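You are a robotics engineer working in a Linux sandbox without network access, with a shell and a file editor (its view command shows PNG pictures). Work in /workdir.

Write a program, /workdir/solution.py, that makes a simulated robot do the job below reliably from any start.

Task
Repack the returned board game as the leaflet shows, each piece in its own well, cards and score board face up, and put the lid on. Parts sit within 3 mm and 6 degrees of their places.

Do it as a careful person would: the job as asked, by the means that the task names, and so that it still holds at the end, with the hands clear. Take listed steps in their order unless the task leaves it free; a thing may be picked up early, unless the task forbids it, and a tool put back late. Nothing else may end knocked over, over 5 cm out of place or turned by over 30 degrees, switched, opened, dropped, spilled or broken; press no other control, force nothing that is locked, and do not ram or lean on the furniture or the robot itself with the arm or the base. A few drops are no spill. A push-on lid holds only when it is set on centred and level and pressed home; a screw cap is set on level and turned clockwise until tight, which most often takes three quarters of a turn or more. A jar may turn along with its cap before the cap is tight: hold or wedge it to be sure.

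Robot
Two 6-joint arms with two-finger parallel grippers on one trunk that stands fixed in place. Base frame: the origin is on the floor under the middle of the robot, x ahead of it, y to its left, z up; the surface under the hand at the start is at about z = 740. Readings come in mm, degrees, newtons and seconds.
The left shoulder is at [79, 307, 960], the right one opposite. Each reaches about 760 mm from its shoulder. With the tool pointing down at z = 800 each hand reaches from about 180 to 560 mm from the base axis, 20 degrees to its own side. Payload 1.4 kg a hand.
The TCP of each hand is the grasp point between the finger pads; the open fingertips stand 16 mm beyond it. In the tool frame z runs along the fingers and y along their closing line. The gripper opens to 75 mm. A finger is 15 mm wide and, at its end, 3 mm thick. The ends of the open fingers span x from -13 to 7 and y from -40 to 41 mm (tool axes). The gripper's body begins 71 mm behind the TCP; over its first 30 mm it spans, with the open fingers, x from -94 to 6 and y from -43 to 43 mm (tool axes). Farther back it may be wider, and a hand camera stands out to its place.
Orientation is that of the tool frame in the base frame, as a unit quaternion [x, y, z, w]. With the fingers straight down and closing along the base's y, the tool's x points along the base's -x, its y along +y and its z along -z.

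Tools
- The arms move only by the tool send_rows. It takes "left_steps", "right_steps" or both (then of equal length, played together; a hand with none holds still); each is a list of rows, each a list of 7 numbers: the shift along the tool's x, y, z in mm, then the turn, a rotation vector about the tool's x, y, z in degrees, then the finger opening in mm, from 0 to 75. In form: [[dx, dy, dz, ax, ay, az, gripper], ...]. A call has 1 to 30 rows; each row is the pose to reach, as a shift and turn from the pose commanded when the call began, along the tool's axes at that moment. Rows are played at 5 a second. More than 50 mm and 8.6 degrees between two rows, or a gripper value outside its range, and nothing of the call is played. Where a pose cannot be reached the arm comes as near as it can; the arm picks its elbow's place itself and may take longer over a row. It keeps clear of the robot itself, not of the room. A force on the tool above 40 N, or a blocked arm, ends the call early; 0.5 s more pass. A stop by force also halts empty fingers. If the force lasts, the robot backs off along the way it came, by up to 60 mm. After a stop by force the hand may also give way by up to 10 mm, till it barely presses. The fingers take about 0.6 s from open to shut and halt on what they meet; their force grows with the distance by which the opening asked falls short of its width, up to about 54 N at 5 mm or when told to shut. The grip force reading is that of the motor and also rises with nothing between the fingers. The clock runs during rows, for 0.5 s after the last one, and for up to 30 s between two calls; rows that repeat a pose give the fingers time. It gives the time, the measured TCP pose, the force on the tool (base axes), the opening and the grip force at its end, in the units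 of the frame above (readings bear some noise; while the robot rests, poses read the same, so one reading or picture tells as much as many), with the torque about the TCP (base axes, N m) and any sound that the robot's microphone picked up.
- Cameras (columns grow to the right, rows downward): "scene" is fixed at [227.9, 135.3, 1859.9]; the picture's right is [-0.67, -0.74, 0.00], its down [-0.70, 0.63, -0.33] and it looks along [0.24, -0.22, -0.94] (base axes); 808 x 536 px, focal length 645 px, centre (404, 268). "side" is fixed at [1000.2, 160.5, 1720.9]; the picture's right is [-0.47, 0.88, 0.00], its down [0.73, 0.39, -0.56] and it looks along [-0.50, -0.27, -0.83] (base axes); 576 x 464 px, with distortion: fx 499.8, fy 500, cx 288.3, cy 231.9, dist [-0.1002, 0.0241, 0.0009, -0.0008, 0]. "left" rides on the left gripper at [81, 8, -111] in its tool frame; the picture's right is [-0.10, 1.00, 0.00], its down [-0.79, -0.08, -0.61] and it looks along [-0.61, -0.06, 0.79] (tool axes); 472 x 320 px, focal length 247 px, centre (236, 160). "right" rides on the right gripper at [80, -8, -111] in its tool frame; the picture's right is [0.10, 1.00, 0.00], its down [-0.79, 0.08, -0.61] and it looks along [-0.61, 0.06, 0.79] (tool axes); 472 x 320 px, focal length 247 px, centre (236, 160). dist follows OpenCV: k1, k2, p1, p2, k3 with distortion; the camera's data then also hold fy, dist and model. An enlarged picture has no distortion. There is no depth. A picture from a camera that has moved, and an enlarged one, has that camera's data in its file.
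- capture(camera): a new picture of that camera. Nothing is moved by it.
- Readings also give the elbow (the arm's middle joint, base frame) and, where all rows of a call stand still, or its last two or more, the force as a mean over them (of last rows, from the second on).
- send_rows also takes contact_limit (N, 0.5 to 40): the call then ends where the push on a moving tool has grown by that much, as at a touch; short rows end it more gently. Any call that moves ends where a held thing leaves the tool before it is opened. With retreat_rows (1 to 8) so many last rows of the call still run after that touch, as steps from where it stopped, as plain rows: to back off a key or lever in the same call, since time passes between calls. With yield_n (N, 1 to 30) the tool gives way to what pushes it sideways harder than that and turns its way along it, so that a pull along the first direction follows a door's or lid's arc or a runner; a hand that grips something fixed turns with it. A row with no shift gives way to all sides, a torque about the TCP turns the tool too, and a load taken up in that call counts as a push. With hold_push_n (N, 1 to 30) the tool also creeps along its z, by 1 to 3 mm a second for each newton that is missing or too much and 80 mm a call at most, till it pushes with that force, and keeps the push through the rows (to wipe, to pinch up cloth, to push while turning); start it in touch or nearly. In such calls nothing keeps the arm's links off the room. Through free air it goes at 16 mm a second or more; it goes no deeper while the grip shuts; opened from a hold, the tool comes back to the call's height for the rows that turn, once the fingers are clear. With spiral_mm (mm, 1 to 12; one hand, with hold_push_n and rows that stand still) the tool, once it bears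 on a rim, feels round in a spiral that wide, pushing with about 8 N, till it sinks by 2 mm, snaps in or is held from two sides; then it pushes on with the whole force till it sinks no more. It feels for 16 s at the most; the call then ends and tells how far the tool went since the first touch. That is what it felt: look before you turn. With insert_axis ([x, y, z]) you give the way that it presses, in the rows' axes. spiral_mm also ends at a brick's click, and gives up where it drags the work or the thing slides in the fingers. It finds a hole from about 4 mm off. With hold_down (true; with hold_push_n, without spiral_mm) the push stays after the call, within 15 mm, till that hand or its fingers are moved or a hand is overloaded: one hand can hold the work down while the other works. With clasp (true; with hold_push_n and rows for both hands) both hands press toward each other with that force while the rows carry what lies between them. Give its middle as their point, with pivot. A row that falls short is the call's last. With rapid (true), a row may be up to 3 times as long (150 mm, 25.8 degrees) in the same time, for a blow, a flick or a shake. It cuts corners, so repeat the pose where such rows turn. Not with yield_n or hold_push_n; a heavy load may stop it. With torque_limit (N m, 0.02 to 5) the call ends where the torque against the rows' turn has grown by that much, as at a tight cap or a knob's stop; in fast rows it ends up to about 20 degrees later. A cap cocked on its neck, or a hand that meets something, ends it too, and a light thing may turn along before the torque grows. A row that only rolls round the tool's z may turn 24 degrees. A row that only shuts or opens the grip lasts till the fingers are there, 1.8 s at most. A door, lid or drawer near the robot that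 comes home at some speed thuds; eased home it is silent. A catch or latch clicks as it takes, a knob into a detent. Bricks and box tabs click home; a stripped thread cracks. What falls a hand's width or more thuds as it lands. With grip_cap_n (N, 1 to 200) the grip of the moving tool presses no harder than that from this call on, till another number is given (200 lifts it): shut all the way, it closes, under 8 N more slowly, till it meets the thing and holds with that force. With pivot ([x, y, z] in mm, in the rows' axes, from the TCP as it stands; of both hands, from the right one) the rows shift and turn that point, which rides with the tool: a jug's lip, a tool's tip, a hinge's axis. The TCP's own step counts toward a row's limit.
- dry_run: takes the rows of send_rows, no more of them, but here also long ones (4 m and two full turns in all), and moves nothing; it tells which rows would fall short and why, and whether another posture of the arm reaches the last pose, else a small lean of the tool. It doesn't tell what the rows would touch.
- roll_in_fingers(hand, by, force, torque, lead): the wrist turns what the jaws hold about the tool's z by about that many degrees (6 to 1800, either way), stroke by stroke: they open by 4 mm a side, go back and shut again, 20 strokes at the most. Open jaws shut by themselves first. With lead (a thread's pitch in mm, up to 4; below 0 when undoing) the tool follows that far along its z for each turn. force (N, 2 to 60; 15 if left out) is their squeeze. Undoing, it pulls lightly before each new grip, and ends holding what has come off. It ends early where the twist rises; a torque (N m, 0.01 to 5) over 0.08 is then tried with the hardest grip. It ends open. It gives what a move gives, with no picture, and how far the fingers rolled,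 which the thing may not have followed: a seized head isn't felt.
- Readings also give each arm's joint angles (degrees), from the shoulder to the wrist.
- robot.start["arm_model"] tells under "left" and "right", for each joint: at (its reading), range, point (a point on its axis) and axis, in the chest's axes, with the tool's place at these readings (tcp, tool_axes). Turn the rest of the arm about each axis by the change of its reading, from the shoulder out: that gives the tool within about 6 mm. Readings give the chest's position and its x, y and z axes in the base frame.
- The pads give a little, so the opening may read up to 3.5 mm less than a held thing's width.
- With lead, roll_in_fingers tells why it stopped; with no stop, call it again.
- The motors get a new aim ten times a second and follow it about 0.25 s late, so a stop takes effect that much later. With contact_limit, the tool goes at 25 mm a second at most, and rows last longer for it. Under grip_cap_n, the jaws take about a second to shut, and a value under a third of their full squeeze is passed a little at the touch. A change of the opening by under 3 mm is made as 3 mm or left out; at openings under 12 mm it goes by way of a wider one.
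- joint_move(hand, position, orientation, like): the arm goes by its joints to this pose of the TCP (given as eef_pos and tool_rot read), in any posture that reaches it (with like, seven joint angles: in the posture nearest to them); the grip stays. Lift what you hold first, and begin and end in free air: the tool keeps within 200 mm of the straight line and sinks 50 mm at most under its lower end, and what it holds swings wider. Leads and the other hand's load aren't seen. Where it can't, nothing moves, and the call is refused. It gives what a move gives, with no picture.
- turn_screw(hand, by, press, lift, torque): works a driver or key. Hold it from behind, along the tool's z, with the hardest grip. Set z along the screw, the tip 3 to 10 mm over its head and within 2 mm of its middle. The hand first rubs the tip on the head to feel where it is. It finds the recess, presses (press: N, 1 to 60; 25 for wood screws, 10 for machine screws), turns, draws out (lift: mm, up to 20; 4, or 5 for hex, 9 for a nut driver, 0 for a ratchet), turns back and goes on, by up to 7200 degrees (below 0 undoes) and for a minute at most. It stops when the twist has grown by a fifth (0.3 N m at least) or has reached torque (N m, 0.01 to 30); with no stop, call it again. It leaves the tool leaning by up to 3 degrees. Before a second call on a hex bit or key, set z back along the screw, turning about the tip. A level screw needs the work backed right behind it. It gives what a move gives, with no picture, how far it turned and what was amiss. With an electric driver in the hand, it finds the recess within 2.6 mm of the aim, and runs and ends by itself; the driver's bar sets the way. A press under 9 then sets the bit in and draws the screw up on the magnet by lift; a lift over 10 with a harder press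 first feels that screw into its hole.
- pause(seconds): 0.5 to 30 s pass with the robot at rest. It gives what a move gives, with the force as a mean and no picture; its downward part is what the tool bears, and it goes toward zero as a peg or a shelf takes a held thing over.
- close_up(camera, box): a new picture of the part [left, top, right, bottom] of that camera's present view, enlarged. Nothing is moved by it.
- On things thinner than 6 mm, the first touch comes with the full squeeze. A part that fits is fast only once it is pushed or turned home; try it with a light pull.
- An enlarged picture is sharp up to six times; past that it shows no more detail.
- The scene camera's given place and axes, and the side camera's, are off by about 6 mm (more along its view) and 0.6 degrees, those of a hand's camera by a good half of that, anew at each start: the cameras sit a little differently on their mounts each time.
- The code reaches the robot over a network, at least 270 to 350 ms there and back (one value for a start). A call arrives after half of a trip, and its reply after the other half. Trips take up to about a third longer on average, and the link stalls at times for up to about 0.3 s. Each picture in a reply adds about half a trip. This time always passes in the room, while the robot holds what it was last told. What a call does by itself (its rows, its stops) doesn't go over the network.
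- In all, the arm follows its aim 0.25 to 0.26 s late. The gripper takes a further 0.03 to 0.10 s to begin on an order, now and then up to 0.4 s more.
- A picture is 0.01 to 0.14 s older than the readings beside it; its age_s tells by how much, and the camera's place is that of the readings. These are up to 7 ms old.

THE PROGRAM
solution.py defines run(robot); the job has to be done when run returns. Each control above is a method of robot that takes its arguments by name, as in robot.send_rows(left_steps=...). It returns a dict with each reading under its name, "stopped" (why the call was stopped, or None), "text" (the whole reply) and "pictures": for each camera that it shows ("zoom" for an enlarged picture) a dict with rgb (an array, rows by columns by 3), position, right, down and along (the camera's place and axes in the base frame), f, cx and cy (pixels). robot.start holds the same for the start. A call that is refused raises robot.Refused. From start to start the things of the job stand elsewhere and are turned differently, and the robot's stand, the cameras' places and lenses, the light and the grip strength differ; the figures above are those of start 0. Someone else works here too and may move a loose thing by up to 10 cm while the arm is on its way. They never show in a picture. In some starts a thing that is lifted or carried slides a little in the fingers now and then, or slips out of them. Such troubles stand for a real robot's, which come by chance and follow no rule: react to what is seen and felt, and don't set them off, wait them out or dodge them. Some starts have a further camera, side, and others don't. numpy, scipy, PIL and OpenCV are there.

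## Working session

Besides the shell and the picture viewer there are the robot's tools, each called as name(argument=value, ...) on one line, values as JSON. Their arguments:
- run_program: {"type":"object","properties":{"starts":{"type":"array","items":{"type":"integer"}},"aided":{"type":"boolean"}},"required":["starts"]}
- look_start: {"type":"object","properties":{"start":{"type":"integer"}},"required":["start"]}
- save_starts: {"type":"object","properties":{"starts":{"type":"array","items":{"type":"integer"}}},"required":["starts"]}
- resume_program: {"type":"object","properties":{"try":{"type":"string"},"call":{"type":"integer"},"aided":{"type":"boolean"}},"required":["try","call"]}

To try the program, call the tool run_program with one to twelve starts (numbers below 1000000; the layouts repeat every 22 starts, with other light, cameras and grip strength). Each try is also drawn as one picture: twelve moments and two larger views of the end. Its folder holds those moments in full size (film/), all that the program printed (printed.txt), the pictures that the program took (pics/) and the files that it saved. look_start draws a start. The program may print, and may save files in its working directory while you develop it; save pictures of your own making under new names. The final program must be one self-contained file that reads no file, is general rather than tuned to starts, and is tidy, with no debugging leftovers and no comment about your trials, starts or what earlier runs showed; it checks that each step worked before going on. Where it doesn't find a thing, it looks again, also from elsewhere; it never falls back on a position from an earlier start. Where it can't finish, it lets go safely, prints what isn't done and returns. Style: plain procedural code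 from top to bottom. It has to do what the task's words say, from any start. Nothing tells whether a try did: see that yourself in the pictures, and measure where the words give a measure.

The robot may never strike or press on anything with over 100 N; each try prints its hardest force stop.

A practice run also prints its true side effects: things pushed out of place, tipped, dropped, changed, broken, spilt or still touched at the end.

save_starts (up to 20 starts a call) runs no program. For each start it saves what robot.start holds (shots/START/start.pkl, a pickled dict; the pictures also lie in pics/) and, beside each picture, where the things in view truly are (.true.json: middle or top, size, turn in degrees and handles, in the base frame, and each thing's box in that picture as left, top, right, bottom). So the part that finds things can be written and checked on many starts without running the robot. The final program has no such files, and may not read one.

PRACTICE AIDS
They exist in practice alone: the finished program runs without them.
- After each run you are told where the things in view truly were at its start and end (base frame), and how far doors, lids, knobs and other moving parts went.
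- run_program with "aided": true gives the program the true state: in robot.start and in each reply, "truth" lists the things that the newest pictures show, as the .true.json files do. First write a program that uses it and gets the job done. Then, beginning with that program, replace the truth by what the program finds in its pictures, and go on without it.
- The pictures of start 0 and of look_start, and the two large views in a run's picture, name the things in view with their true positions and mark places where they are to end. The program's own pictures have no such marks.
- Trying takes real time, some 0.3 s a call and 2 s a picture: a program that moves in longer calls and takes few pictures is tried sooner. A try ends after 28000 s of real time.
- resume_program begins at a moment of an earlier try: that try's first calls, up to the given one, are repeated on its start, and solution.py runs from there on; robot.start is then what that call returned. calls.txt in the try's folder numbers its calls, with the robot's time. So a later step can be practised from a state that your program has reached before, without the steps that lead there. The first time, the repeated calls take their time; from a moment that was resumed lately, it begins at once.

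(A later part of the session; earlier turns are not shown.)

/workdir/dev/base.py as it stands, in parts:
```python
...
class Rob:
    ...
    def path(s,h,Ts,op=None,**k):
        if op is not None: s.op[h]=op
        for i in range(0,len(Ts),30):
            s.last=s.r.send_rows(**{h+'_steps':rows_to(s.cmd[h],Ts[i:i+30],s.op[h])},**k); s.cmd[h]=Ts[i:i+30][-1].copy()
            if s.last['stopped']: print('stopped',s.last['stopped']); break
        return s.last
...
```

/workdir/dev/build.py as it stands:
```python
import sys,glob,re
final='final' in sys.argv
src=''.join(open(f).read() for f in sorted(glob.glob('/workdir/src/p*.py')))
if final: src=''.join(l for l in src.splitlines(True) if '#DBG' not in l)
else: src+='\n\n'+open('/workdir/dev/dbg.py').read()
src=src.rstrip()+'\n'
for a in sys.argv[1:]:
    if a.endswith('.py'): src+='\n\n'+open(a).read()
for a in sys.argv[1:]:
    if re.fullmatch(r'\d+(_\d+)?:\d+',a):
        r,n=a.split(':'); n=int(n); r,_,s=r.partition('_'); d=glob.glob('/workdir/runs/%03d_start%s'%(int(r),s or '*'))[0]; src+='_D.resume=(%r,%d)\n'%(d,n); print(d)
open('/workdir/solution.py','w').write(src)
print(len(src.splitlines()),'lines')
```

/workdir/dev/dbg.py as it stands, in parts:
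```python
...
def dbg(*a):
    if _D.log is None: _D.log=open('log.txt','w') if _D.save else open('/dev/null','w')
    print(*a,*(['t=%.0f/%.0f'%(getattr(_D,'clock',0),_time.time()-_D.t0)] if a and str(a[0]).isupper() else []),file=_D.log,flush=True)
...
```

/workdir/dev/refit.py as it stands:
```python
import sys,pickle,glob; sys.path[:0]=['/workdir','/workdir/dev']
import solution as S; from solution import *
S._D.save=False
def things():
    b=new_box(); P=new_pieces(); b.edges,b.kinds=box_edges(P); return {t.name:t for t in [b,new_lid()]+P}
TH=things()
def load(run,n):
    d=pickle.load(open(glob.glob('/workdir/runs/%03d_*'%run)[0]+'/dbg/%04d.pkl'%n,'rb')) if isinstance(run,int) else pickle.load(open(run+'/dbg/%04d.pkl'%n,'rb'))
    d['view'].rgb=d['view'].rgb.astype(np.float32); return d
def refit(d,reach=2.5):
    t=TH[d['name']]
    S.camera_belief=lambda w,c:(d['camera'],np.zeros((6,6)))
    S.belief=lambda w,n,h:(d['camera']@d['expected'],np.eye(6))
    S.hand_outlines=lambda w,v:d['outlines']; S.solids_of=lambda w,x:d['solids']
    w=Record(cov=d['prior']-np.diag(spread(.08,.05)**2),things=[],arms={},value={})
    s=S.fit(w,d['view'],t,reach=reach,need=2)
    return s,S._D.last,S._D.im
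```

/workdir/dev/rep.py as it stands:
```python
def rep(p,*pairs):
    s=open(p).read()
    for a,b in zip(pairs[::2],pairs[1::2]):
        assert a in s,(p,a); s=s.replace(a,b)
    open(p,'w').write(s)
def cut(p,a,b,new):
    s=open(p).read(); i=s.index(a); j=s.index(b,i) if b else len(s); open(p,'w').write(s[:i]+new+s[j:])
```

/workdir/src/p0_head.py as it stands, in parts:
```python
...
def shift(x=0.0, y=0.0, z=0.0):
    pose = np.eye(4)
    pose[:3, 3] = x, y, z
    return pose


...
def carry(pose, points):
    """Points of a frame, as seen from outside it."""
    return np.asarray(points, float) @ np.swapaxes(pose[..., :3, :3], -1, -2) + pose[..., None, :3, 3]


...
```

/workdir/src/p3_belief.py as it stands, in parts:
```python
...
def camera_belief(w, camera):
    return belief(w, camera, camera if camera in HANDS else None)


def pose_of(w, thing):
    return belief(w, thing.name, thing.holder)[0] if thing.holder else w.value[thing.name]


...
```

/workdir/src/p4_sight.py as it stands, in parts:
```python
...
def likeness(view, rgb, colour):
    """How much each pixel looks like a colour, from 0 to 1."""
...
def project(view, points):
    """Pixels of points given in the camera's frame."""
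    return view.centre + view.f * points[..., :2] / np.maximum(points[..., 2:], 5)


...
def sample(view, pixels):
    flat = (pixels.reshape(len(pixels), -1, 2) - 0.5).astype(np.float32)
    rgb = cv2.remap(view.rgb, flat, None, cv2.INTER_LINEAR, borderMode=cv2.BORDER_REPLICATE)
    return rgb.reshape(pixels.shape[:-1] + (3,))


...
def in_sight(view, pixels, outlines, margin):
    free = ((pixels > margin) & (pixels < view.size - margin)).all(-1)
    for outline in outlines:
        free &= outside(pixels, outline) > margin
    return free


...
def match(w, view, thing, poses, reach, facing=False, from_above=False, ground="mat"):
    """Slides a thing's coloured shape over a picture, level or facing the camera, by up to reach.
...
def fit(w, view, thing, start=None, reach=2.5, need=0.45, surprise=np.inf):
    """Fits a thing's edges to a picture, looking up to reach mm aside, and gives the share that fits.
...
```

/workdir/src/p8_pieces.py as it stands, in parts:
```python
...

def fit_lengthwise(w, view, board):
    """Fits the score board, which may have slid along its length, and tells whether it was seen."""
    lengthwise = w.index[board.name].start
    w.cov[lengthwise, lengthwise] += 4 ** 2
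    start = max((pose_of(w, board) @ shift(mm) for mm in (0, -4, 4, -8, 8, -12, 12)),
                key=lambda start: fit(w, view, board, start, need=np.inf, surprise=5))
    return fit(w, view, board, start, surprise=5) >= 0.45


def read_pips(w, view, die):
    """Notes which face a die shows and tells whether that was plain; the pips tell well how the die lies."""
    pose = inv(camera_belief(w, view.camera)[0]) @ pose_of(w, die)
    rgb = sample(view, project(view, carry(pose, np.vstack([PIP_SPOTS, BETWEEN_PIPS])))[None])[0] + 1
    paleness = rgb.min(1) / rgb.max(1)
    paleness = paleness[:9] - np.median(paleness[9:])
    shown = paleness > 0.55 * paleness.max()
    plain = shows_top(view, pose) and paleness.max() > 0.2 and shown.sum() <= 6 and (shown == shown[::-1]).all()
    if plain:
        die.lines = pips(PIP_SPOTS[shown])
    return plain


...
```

```bash
cd /workdir/dev; cat > o15.py <<'EOF'
from refit import *
import re,os
out=[]
for run in sorted(glob.glob('/workdir/runs/07[129]_start*')+glob.glob('/workdir/runs/068_start*')):
    for l in open(run+'/log.txt'):
        m=re.match(r'\s+fit (\d+) scene score board f(\d+) n\d+ share ([\d.]+)',l)
        if m and int(m[1])>100 and os.path.exists(run+'/dbg/%04d.pkl'%int(m[1])):
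            d=load(run,int(m[1])); t=TH[d['name']]
            pose=d['camera']@d['expected']
            if pose[2,3]<770: continue
            S.camera_belief=lambda w,c:(d['camera'],np.zeros((6,6))); S.hand_outlines=lambda w,v:d['outlines']
            sc,st=S.match(None,d['view'],t,[pose],14,ground='any')[0]
            a=(inv(pose)@st)[:2,3]; b=(inv(d['expected'])@d['pose'])[:2,3]
            out.append((a[0]-b[0],sc,bool(d['held'])))
            if abs(a[0]-b[0])>2.6: print(run[-12:],m[1],d['held'],'match',round(sc,2),a.round(1),'fit',m[3],b.round(1))
o=np.array(out); print(len(o),np.percentile(np.abs(o[:,0]),[50,90,97]),np.percentile(o[:,1],[0,5,50]))
EOF
python o15.py
```

```text
068_start143 294 right match 0.54 [ 5. -0.] fit 0.98 [ 0.2 -0.1]
068_start143 298 right match 0.48 [7.5 0. ] fit 0.99 [ 0.1 -0.2]
068_start143 303 None match 0.59 [ 2.5 -2.5] fit 0.98 [-0.4 -0.1]
068_start146 319 right match 0.2 [15.   0.1] fit 0.93 [ 0.7 -0.1]
068_start146 323 right match 0.2 [15.   0.1] fit 0.96 [-0.1  0. ]
068_start147 308 right match 0.22 [-7.5  2.4] fit 0.89 [0.  0.3]
068_start147 312 right match 0.22 [-7.5 -0.2] fit 0.87 [0.1 0.2]
068_start147 316 right match 0.22 [-7.5 -0.2] fit 0.92 [0.  0.2]
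068_start147 320 right match 0.23 [-5.  -0.1] fit 0.93 [-0.1  0.1]
068_start148 344 right match 0.06 [  0.1 -12.5] fit 0.95 [3.7 0. ]
068_start148 352 right match 0.05 [ -0.1 -15. ] fit 0.82 [3.3 0. ]
068_start150 307 None match 0.49 [ 7.5 -2.5] fit 0.99 [ 1.4 -0.8]
068_start153 372 None match 0.75 [0. 0.] fit 0.90 [-10.6   0.7]
071_start149 375 right match 0.02 [ 2.2 12.6] fit 0.94 [5.5 0.1]
071_start149 379 right match 0.05 [0. 0.] fit 0.86 [ 3.  -0.2]
071_start154 371 None match 0.85 [2.5 0. ] fit 1.00 [-0.7  0.5]
071_start154 376 None match 0.86 [2.5 0. ] fit 1.00 [-0.7  0.4]
071_start154 381 None match 0.85 [2.5 0. ] fit 1.00 [-0.7  0.4]
071_start158 356 right match 0.29 [10.  0.] fit 0.88 [-8.1  0.3]
071_start158 364 right match 0.35 [15. -0.] fit 0.90 [-0.4  0.1]
071_start159 327 None match 0.64 [ 2.5 -2.5] fit 0.95 [-0.9 -0.2]
071_start159 332 None match 0.65 [ 2.5 -2.5] fit 0.96 [-0.8 -0.3]
072_start165 304 None match 0.39 [10.  -2.3] fit 0.95 [-0.7  0.5]
072_start166 434 right match 0.28 [-7.5  0. ] fit 1.00 [-0.1 -0.1]
072_start166 438 right match 0.28 [-7.5  0. ] fit 0.98 [0.2 0. ]
072_start169 288 right match 0.07 [-14.8 -15.2] fit 1.00 [-1.2  0.2]
072_start169 292 right match 0.08 [-14.8 -15.2] fit 1.00 [0.1 0.2]
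072_start169 296 right match 0.09 [-14.8 -15.2] fit 1.00 [0.  0.2]
072_start169 300 right match 0.08 [-14.8 -15.2] fit 1.00 [-0.   0.3]
072_start172 304 right match 0.06 [  0.1 -15. ] fit 0.96 [-3.2 -0.1]
072_start172 308 right match 0.07 [  0.1 -15. ] fit 0.80 [6.5 0.1]
072_start172 312 right match 0.05 [ -2.4 -15. ] fit 0.14 [-13.1  -0. ]
072_start172 317 None match 0.76 [2.5 0. ] fit 1.00 [-0.4 -0.3]
072_start172 322 None match 0.75 [2.5 0. ] fit 1.00 [-0.4 -0.3]
072_start174 316 right match 0.4 [-2.5  0. ] fit 0.84 [0.1 0.2]
072_start174 321 None match 0.74 [-2.5 -0. ] fit 0.92 [ 0.4 -0.8]
072_start174 326 None match 0.75 [-5. -0.] fit 0.95 [-0.  -0.5]
072_start176 343 right match 0.16 [-15.    0.1] fit 0.76 [-0.1 -0.1]
072_start176 347 right match 0.16 [-15.    0.1] fit 0.89 [-0.7  0.1]
072_start176 351 right match 0.16 [-15.    0.2] fit 0.77 [ 0.6 -0.1]
072_start176 356 None match 0.74 [-2.5  0. ] fit 0.96 [0.5 0.2]
072_start176 362 None match 0.74 [-2.5  0. ] fit 0.97 [0.5 0.2]
072_start176 367 None match 0.74 [-2.5  0. ] fit 0.98 [0.5 0.2]
079_start177 283 right match 0.39 [15.  -0.1] fit 0.99 [0.  0.2]
079_start177 287 right match 0.36 [15.  -0.1] fit 1.00 [-0.1  0.1]
079_start178 300 right match 0.76 [-2.5  0. ] fit 0.98 [ 0.4 -0.1]
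079_start179 265 right match 0.21 [2.5 0.1] fit 0.95 [-0.8 -0.1]
079_start180 319 right match 0.58 [12.5 -0. ] fit 0.99 [-0.2  0.1]
079_start180 323 right match 0.61 [12.5 -0. ] fit 0.99 [0.1 0.1]
079_start182 346 None match 0.79 [0. 0.] fit 0.93 [-6.9 -0.3]
079_start182 351 None match 0.79 [-0.  0.] fit 0.92 [11.1 -0.3]
079_start182 372 None match 0.79 [0. 0.] fit 0.91 [11.1 -0.1]
079_start182 392 None match 0.79 [0. 0.] fit 0.93 [-8.7 -0.4]
079_start182 412 None match 0.79 [ 0. -0.] fit 0.91 [-10.9  -0.1]
079_start183 276 right match 0.63 [-2.5 -0. ] fit 0.99 [ 0.6 -0. ]
079_start184 293 right match 0.02 [ -7.4 -15. ] fit 0.95 [-3.5 -0.1]
079_start184 305 right match 0.04 [ -0. -15.] fit 0.94 [ 7.7 -0.1]
079_start184 335 left match 0.38 [-0.  0.] fit 0.77 [-3.6  0. ]
079_start185 349 right match 0.2 [2.5 0.1] fit 0.93 [-0.3  0.6]
079_start187 298 right match 0.42 [-5.   2.5] fit 0.98 [-0.1  0. ]
218 [ 1.49  8.02 14.87] [0.   0.05 0.67]
```

```bash
cd /workdir/dev; cat > o15.py <<'EOF'
from refit import *
import re,os
def stripes(view,pose,outlines,board):
    line=np.stack(np.meshgrid(np.arange(-106,107),(-2,2),0),-1)[:,:,0]
    total=0
    for points,colour in board.marks:
        pixels=project(view,carry(pose,(line+points.mean(0)).reshape(-1,3))).reshape(2,-1,2)
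        total+=((likeness(view,sample(view,pixels),colour)-0.4)*in_sight(view,pixels,outlines,1)).sum(0)
    c=np.convolve(total,np.ones(185),'valid')-0.1*np.abs(np.arange(-14,15))
    return c.argmax()-14,c.max()-max(c[np.abs(np.arange(29)-c.argmax())>=4])
out=[]
for run in sorted(glob.glob('/workdir/runs/07[129]_start*')+glob.glob('/workdir/runs/06[28]_start*')):
    for l in open(run+'/log.txt'):
        m=re.match(r'\s+fit (\d+) scene score board f(\d+) n\d+ share ([\d.]+)',l)
        if m and int(m[1])>100 and os.path.exists(run+'/dbg/%04d.pkl'%int(m[1])):
            d=load(run,int(m[1])); t=TH[d['name']]
            pose=d['camera']@d['expected']
            if pose[2,3]<770: continue
            a,sc=stripes(d['view'],d['expected'],d['outlines'],t); b=(inv(d['expected'])@d['pose'])[:2,3]
            out.append((a-b[0],sc,bool(d['held'])))
            if abs(a-b[0])>1.6: print(run[-12:],m[1],d['held'],'stripes',a,round(sc,1),'fit',m[3],b.round(1))
o=np.array(out); print(len(o),np.percentile(np.abs(o[:,0]),[50,90,97]),np.percentile(o[:,1],[0,5,50]))
EOF
python o15.py
```

```text
062_start139 330 right stripes -7 9.3 fit 0.81 [ 1.5 -0. ]
062_start139 334 right stripes -8 11.2 fit 0.81 [ 1.3 -0. ]
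062_start139 338 right stripes -9 12.4 fit 0.82 [-0. -0.]
062_start139 342 right stripes -9 11.7 fit 0.84 [ 0.1 -0. ]
068_start148 340 right stripes 0 0.4 fit 0.82 [-3.2 -0.1]
068_start148 344 right stripes 0 0.4 fit 0.95 [3.7 0. ]
068_start148 348 right stripes 0 0.4 fit 0.90 [-2.5 -0.2]
068_start148 352 right stripes 0 0.4 fit 0.82 [3.3 0. ]
068_start153 372 None stripes 1 25.3 fit 0.90 [-10.6   0.7]
071_start149 362 right stripes 0 0.4 fit 1.00 [-10.7  -0.1]
071_start149 375 right stripes 0 0.4 fit 0.94 [5.5 0.1]
071_start158 356 right stripes -1 2.8 fit 0.88 [-8.1  0.3]
072_start172 300 right stripes 0 0.4 fit 0.85 [-4.4  0. ]
072_start172 304 right stripes 0 0.4 fit 0.96 [-3.2 -0.1]
072_start172 308 right stripes 2 0.4 fit 0.80 [6.5 0.1]
072_start172 312 right stripes 0 0.4 fit 0.14 [-13.1  -0. ]
079_start182 346 None stripes 0 25.0 fit 0.93 [-6.9 -0.3]
079_start182 351 None stripes 0 25.0 fit 0.92 [11.1 -0.3]
079_start182 372 None stripes 0 23.9 fit 0.91 [11.1 -0.1]
079_start182 392 None stripes -1 23.9 fit 0.93 [-8.7 -0.4]
079_start182 412 None stripes 0 25.8 fit 0.91 [-10.9  -0.1]
079_start184 293 right stripes 0 0.4 fit 0.95 [-3.5 -0.1]
079_start184 297 right stripes 0 0.4 fit 0.95 [-2.3 -0.1]
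079_start184 301 right stripes 0 0.4 fit 0.96 [-2.7 -0.1]
079_start184 305 right stripes 1 0.4 fit 0.94 [ 7.7 -0.1]
079_start184 335 left stripes 0 11.7 fit 0.77 [-3.6  0. ]
271 [0.46 1.52 8.91] [ 0.4   0.4  21.07]
```

```bash
cd /workdir; python - <<'EOF'
import cv2,numpy as np
ims=[cv2.resize(cv2.imread('runs/%s/dbg/%04d.jpg'%(r,n)),(520,345)) for r,n in (('062_start139',338),('068_start148',344),('071_start149',362),('071_start158',356),('072_start172',308),('079_start184',293),('079_start184',305),('079_start184',335),('068_start153',372))]
cv2.imwrite('v/a.png',np.vstack([np.hstack(ims[i:i+3]) for i in (0,3,6)]))
EOF
```

```text
(no output)
```

View /workdir/v/a.png

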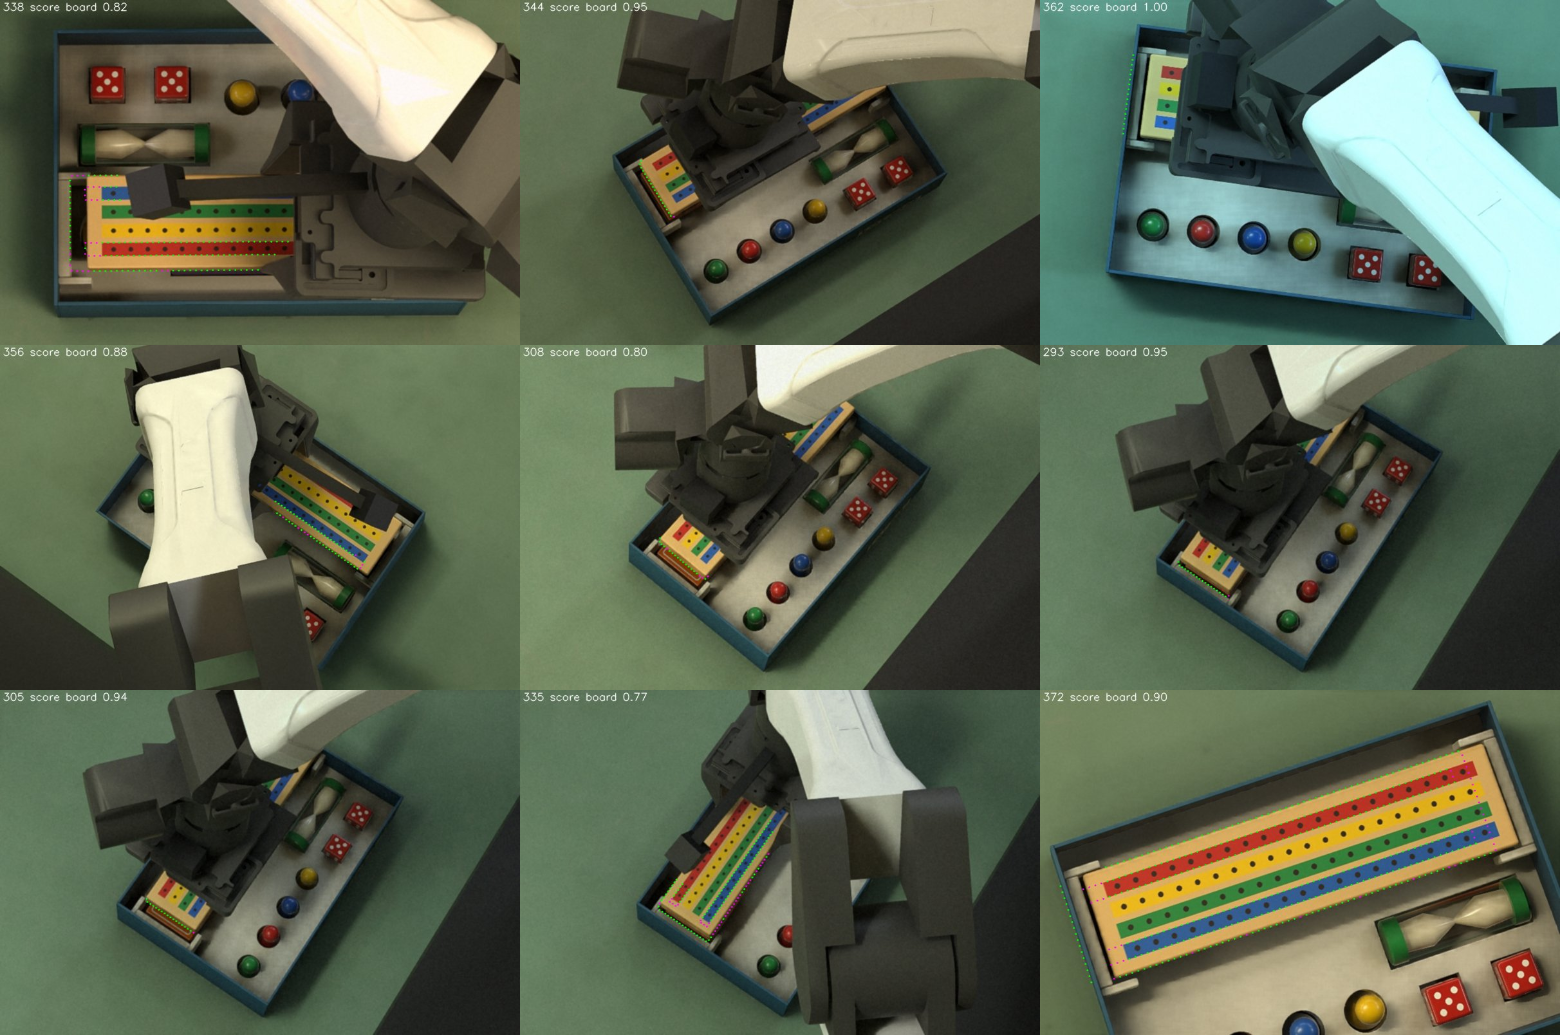

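```bash
cd /workdir/dev; cat > o15.py <<'EOF'
from refit import *
import re,os
def stripes(view,pose,outlines,board):
    line,striped,slides=np.array([(x, y, 0) for y in (-2, 2) for x in range(-106, 107)]),0,np.arange(-14,15)
    for points,colour in board.marks:
        if colour!='yellow':
            rgb=sample(view,project(view,carry(pose,line+points.mean(0))).reshape(2,-1,2))
            striped+=(likeness(view,rgb,colour)-likeness(view,rgb,'tan')).sum(0)
    c=np.convolve(striped,np.ones(185),'valid')-0.4*np.abs(slides)
    return c.argmax()-14,c.max()-max(c[np.abs(np.arange(29)-c.argmax())>=4])
out=[];ims=[]
for run in sorted(glob.glob('/workdir/runs/07[129]_start*')+glob.glob('/workdir/runs/06[28]_start*')+glob.glob('/workdir/runs/05[89]_start*')):
    for l in open(run+'/log.txt'):
        m=re.match(r'\s+fit (\d+) scene score board f(\d+) n\d+ share ([\d.]+)',l)
        if m and int(m[1])>100 and os.path.exists(run+'/dbg/%04d.pkl'%int(m[1])):
            d=load(run,int(m[1])); t=TH[d['name']]
            pose=d['camera']@d['expected']
            if pose[2,3]<770: continue
            a,sc=stripes(d['view'],d['expected'],d['outlines'],t); b=(inv(d['expected'])@d['pose'])[:2,3]
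            out.append((a-b[0],sc,bool(d['held'])))
            if abs(a-b[0])>1.7 or sc<4:
                print(run[-12:],m[1],d['held'],'stripes',a,round(sc,1),'fit',m[3],b.round(1))
                im=np.clip(d['view'].rgb[...,::-1],0,255).astype(np.uint8).copy()
                for pts,_ in t.marks: cv2.polylines(im,[cv2.convexHull((project(d['view'],carry(d['expected']@shift(a),pts))*4).astype(np.int32))],True,(255,255,255),1,cv2.LINE_AA,2)
                cv2.putText(im,'%s %s %d'%(run[-3:],m[1],a),(4,20),0,.8,(255,255,255),2)
                if abs(a-b[0])>1.7 and d['held']: ims.append(cv2.resize(im,(520,345)))
o=np.array(out); print(len(o),np.percentile(np.abs(o[:,0]),[50,90,97]),np.percentile(o[:,1],[0,5,50]))
ims=ims[::max(1,len(ims)//9)][:9]; ims+=[ims[0]*0]*(9-len(ims))
cv2.imwrite('../v/a.png',np.vstack([np.hstack(ims[i:i+3]) for i in (0,3,6)]))
EOF
python o15.py
```

```text
058_start114 324 right stripes 0 13.2 fit 0.88 [2.  0.1]
058_start115 320 None stripes -7 41.5 fit 0.80 [1.  0.7]
059_start121 354 right stripes 0 7.8 fit 0.83 [ 2.2 -0. ]
059_start123 315 None stripes 4 38.9 fit 0.96 [ 2.1 -0.9]
062_start139 330 right stripes -6 20.7 fit 0.81 [ 1.5 -0. ]
062_start139 334 right stripes -8 21.6 fit 0.81 [ 1.3 -0. ]
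062_start139 338 right stripes -9 21.1 fit 0.82 [-0. -0.]
062_start139 342 right stripes -9 22.4 fit 0.84 [ 0.1 -0. ]
068_start148 340 right stripes 1 22.4 fit 0.82 [-3.2 -0.1]
068_start148 348 right stripes 0 22.9 fit 0.90 [-2.5 -0.2]
068_start153 372 None stripes 1 42.4 fit 0.90 [-10.6   0.7]
071_start149 362 right stripes 0 25.6 fit 1.00 [-10.7  -0.1]
071_start149 366 right stripes 11 18.7 fit 1.00 [0.2 0.2]
071_start149 370 right stripes 11 22.0 fit 0.95 [0.1 0.1]
071_start149 375 right stripes 10 22.4 fit 0.94 [5.5 0.1]
071_start158 356 right stripes -1 17.6 fit 0.88 [-8.1  0.3]
072_start172 300 right stripes -1 18.5 fit 0.85 [-4.4  0. ]
072_start172 304 right stripes 4 25.7 fit 0.96 [-3.2 -0.1]
072_start172 312 right stripes 1 25.1 fit 0.14 [-13.1  -0. ]
079_start182 346 None stripes 0 42.3 fit 0.93 [-6.9 -0.3]
079_start182 351 None stripes 0 41.4 fit 0.92 [11.1 -0.3]
079_start182 372 None stripes 1 41.2 fit 0.91 [11.1 -0.1]
079_start182 392 None stripes -1 39.4 fit 0.93 [-8.7 -0.4]
079_start182 412 None stripes 0 43.4 fit 0.91 [-10.9  -0.1]
079_start184 293 right stripes 0 20.7 fit 0.95 [-3.5 -0.1]
079_start184 297 right stripes 4 19.1 fit 0.95 [-2.3 -0.1]
079_start184 301 right stripes 6 19.6 fit 0.96 [-2.7 -0.1]
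079_start184 335 left stripes 0 21.2 fit 0.77 [-3.6  0. ]
368 [0.37 1.31 8.74] [ 7.5  14.66 37.33]
```

View /workdir/v/a.png

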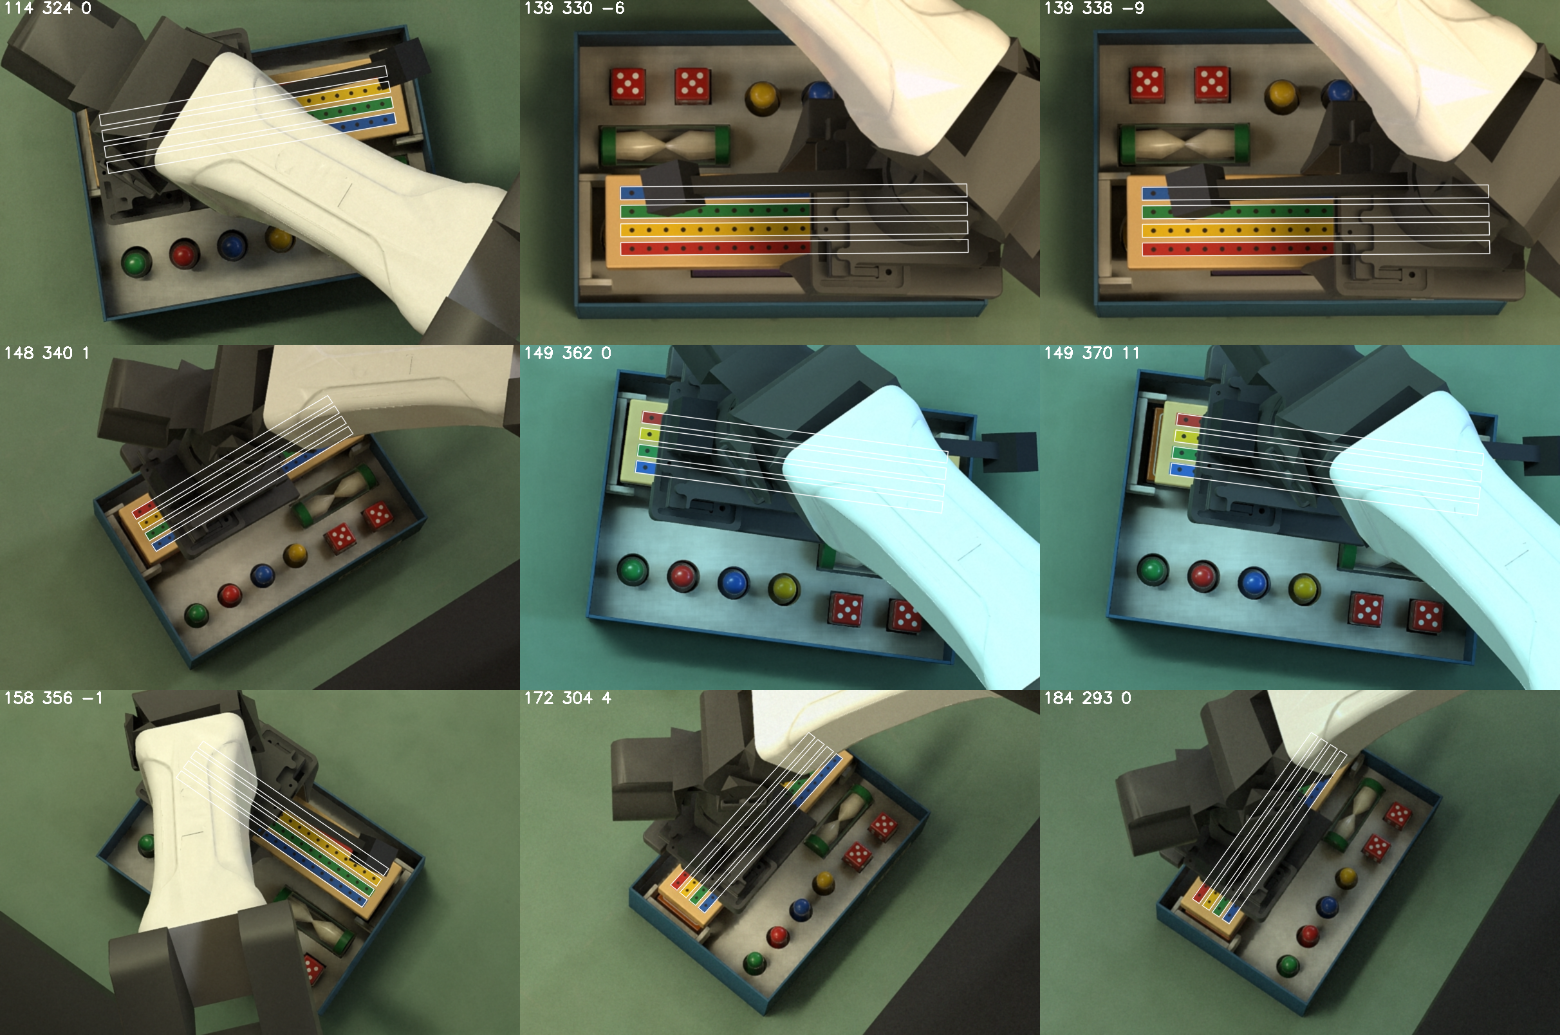

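```bash
cd /workdir; cat > dev/e.py <<'EOF'
from rep import *
cut('src/p8_pieces.py','def fit_lengthwise','def read_pips','''def fit_lengthwise(w, view, board):
    """Fits the score board, which may have slid along its length, and tells whether it was seen.

    Its ends are easily mistaken for the fence or the wall, so the ends of its stripes tell how far it has slid.
    """
    pose, slides = inv(camera_belief(w, view.camera)[0]) @ pose_of(w, board), np.arange(-14, 15)
    line, striped = np.array([(x, y, 0) for y in (-2, 2) for x in range(-106, 107)]), 0
    for points, colour in board.marks:
        if colour != "yellow":
            rgb = sample(view, project(view, carry(pose, line + points.mean(0))).reshape(2, -1, 2))
            striped += (likeness(view, rgb, colour) - likeness(view, rgb, "tan")).sum(0)
    slid = slides[np.argmax(np.convolve(striped, np.ones(185), "valid") - 0.4 * np.abs(slides))]
    dbg("  stripes", slid)  #DBG
    w.value[board.name] = w.value[board.name] @ shift(slid)
    lengthwise = w.index[board.name].start
    w.cov[lengthwise, lengthwise] += 0.7 ** 2
    return fit(w, view, board, surprise=5) >= 0.45


''')
EOF
python dev/e.py; for s in 181 182 180 178 186; do echo == $s; grep -B7 "TROUBLE the [^s]\|TROUBLE the sec" runs/079_start$s/log.txt | grep -v creep | cut -c1-190; done
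```

```text
== 181
  fit 178 left green pawn f970 n173 share 0.94 step [0.81 0.67 0.63] [-0.01 -0.06  0.04] chi 1.2 
  grip error [ 0.93  0.91  0.64 -0.38 -0.26  0.28]
  width 12.7 14
  fit 179 left green pawn f787 n185 share 0.30 step [-3.76  0.4   1.33] [ 0.77  6.38 -0.87] chi 1.8 REJECT
  slide? 0.13 0.3 16 56 [-0.    0.    4.   11.79 25.9  -2.72] 179.8
  fit 180 left green pawn f787 n125 share 0.13 step [ 2.02 -1.11  1.92] [-2.26 -4.4   0.03] chi 3.5 REJECT
TROUBLE the green pawn is not seen in the fingers t=590/363
== 182
  again tub [0.83, 0.44] [0.55, 0.55, 0.55]
  fit 111 right tub f866 n153 share 0.55 step [ 0.03  0.56 -0.75] [-0.29  0.55  0.01] chi 2.2 
  grip error [ 0.83 -0.04  0.09 -0.16  0.84 -0.53]
  width 34.3 36
  fit 112 right tub f694 n111 share 0.40 step [-2.08 -0.97  3.25] [ 1.9  -2.49 -0.04] chi 1.7 REJECT
  slide? 0.04 0.4 5 44 [ 0.  0. -4. -0.  0.  0.] 1.3
  fit 113 right tub f694 n118 share 0.04 step [ 0.49 -0.14  2.13] [ 1.04 -3.23  0.  ] chi 2.7 REJECT
TROUBLE the tub is not seen in the fingers t=375/261
== 180
  again box [0.95, 0.92] [0.91, 0.91, 0.91]
  fit 51 right box f311 n446 share 0.91 step [ 0.74 -1.06 -0.63] [-0.07 -0.35  0.04] chi 1.8 
  fit 52 right box f295 n396 share 0.06 step [1.07 0.03 0.37] [ 0.02 -0.14 -0.02] chi 0.8 REJECT
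  fit 53 right box f295 n401 share 0.08 step [3.   1.36 0.08] [-0.02  0.04  0.23] chi 0.9 REJECT
  again box [0.59, 0.8] [0.28, 0.43, 0.07]
  fit 54 right box f295 n439 share 0.43 step [ 27.05 -22.36  -1.1 ] [-0.03  0.31 -1.12] chi 1.8 REJECT
TROUBLE the box is not where it was t=175/126
== 178
  fit 44 left green pawn f799 n135 share 0.98 step [-0.47  0.6  -1.33] [ 0.9   0.58 -0.23] chi 2.7 
== state 81
BOX 4.1 [310.   0.] ['red pawn'] t=151/99
STAGE red pawn 0.5 left [410. 360. 756.] t=151/100
  there green pawn 0.52
  fit 45 scene green pawn f4414 n134 share 0.11 step [-1.93 -4.51 -0.76] [-0.14  0.03  0.08] chi 2.1 REJECT
TROUBLE the green pawn is not where it was t=159/104
--
  fit 54 left red pawn f811 n134 share 0.91 step [-0.69  0.29  1.64] [ 0.78  0.16 -0.01] chi 2.7 
== state 109
BOX 1.1 [310.   0.] [] t=204/152
DRAG box left 50 [593.76 -19.54] [310.   0.] -90 [52.93 74.   45.07] 0 45.0 t=204/152
  there red pawn 0.54
  fit 55 scene red pawn f4414 n146 share 0.05 step [-2.34 -0.95  0.07] [0.   0.03 0.13] chi 0.8 REJECT
TROUBLE the red pawn is not where it was t=213/156
--
  again second die [0.71, 0.75] [0.99, 0.99, 0.99]
  fit 155 left second die f846 n167 share 0.99 step [ 5.36 -3.53 -1.2 ] [ 0.11  0.12 -0.2 ] chi 1.3 
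  fit 156 left second die f1261 n222 share 0.00 step [0. 0. 0.] [0. 0. 0.] chi 0.0 REJECT
  fit 157 left second die f1261 n222 share 0.00 step [0. 0. 0.] [0. 0. 0.] chi 0.0 REJECT
  again second die [0.04, 0.04] [0.0]
  fit 158 left second die f1261 n222 share 0.00 step [0. 0. 0.] [0. 0. 0.] chi 0.0 REJECT
TROUBLE the second die is not where it was t=556/365
== 186
  again second die [0.76, 0.73] [1.0, 1.0, 1.0]
  fit 146 right second die f865 n162 share 1.00 step [-0.44  1.26  0.23] [ 0.19  0.14 -0.09] chi 1.1 
  fit 147 right second die f1212 n230 share 0.00 step [0. 0. 0.] [ 0. -0.  0.] chi 0.0 REJECT
  fit 148 right second die f1212 n230 share 0.00 step [0. 0. 0.] [ 0. -0.  0.] chi 0.0 REJECT
  again second die [0.0, 0.0] [0.0]
  fit 149 right second die f1212 n230 share 0.00 step [0. 0. 0.] [ 0. -0.  0.] chi 0.0 REJECT
TROUBLE the second die is not where it was t=489/300
```

```bash
cd /workdir; python - <<'EOF'
import cv2,numpy as np
ims=[cv2.resize(cv2.imread('runs/079_start%s/dbg/%04d.jpg'%(r,n)),(520,345)) for r,n in ((181,178),(181,179),(181,180),(182,111),(182,112),(182,113),(180,51),(180,52),(180,54))]
cv2.imwrite('v/a.png',np.vstack([np.hstack(ims[i:i+3]) for i in (0,3,6)]))
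EOF
grep -A22 "TROUBLE the green pawn is not seen" runs/079_start181/log.txt | grep -v "^    " | cut -c1-170;  grep -A12 "TROUBLE the tub is not seen" runs/079_start182/log.txt | grep -v "^    " | cut -c1-170
```

```text
TROUBLE the green pawn is not seen in the fingers t=590/363
left off [ 0.35  0.38 -0.15  1.    0.46  0.22] base [-0.72 -0.56 -0.56  0.03 -1.04 -0.09] mount [  82.56    8.41 -115.58] given [  80.34    7.89 -110.96] [-0.82  0.18  0.
right off [ 0.36  0.69 -0.58  4.95  2.16 -2.91] base [ 9.47  2.17 -5.14 -0.13 -1.26  0.09] mount [  82.57   -7.   -112.43] given [  80.31   -8.01 -110.84] [-0.6   0.59 -0
leaflet (array([877.49, 141.24, 890.  ]), np.float64(4.0), array([150. , 224.8, 150. ]))
== state 365
  touch 10.848625928187175 12.404615841777968 [-1.   1.2  3.4]
  touch 3.5 1.9159841406996065 [-3.2  0.  10.9]
  creep [-0.62 -0.5  -0.08] [-0.83  0.16  0.06]
  fit 181 left green pawn f665 n175 share 0.99 step [ 4.6  -0.92  1.2 ] [ 0.08 -0.1  -0.14] chi 2.3 
== state 373
TROUBLE the tub is not seen in the fingers t=375/261
left off [ 0.65  0.1  -0.71 -1.53  0.98 -0.9 ] base [-7.9   1.23 -0.88 -0.22 -0.77 -0.16] mount [  85.35    5.6  -114.69] given [  80.59    7.82 -110.77] [0.99 0.13 0.2 ]
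right off [-0.8   0.21  0.17  2.53 -2.46  1.94] base [ 7.76 -2.75 -1.91  0.11 -1.32 -0.2 ] mount [  75.56   -6.82 -106.2 ] given [  80.37   -7.86 -110.74] [ 0.88 -0.47 -0
```

View /workdir/v/a.png

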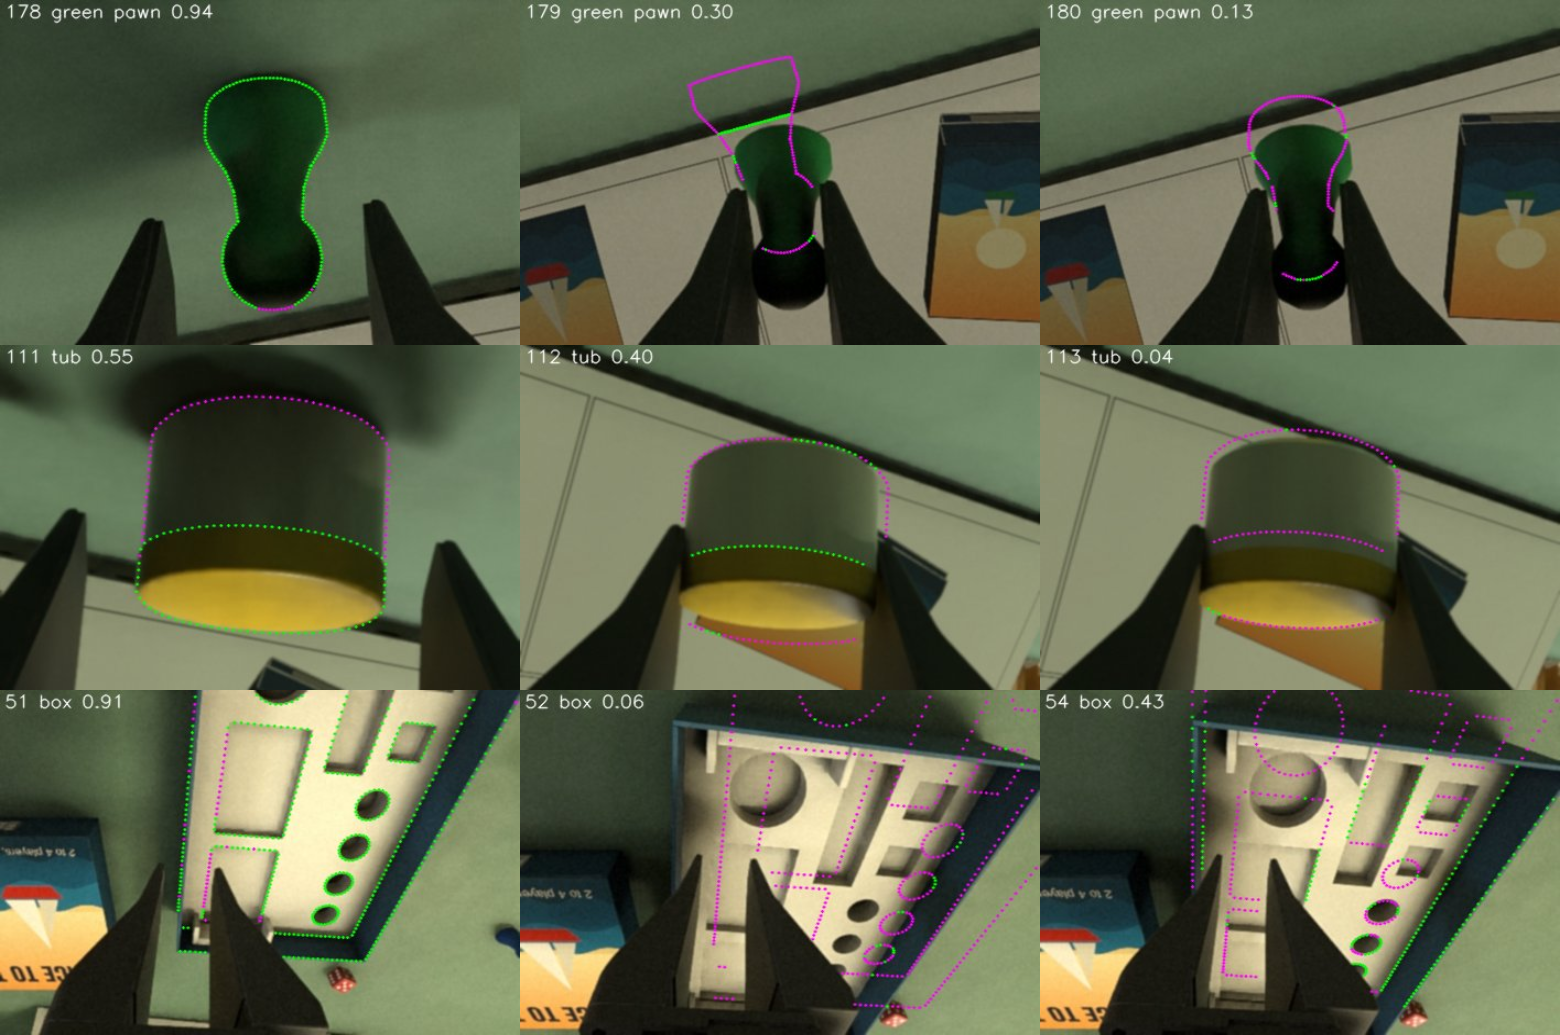

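```bash
cd /workdir; python dev/build.py
```

```text
2706 lines
```

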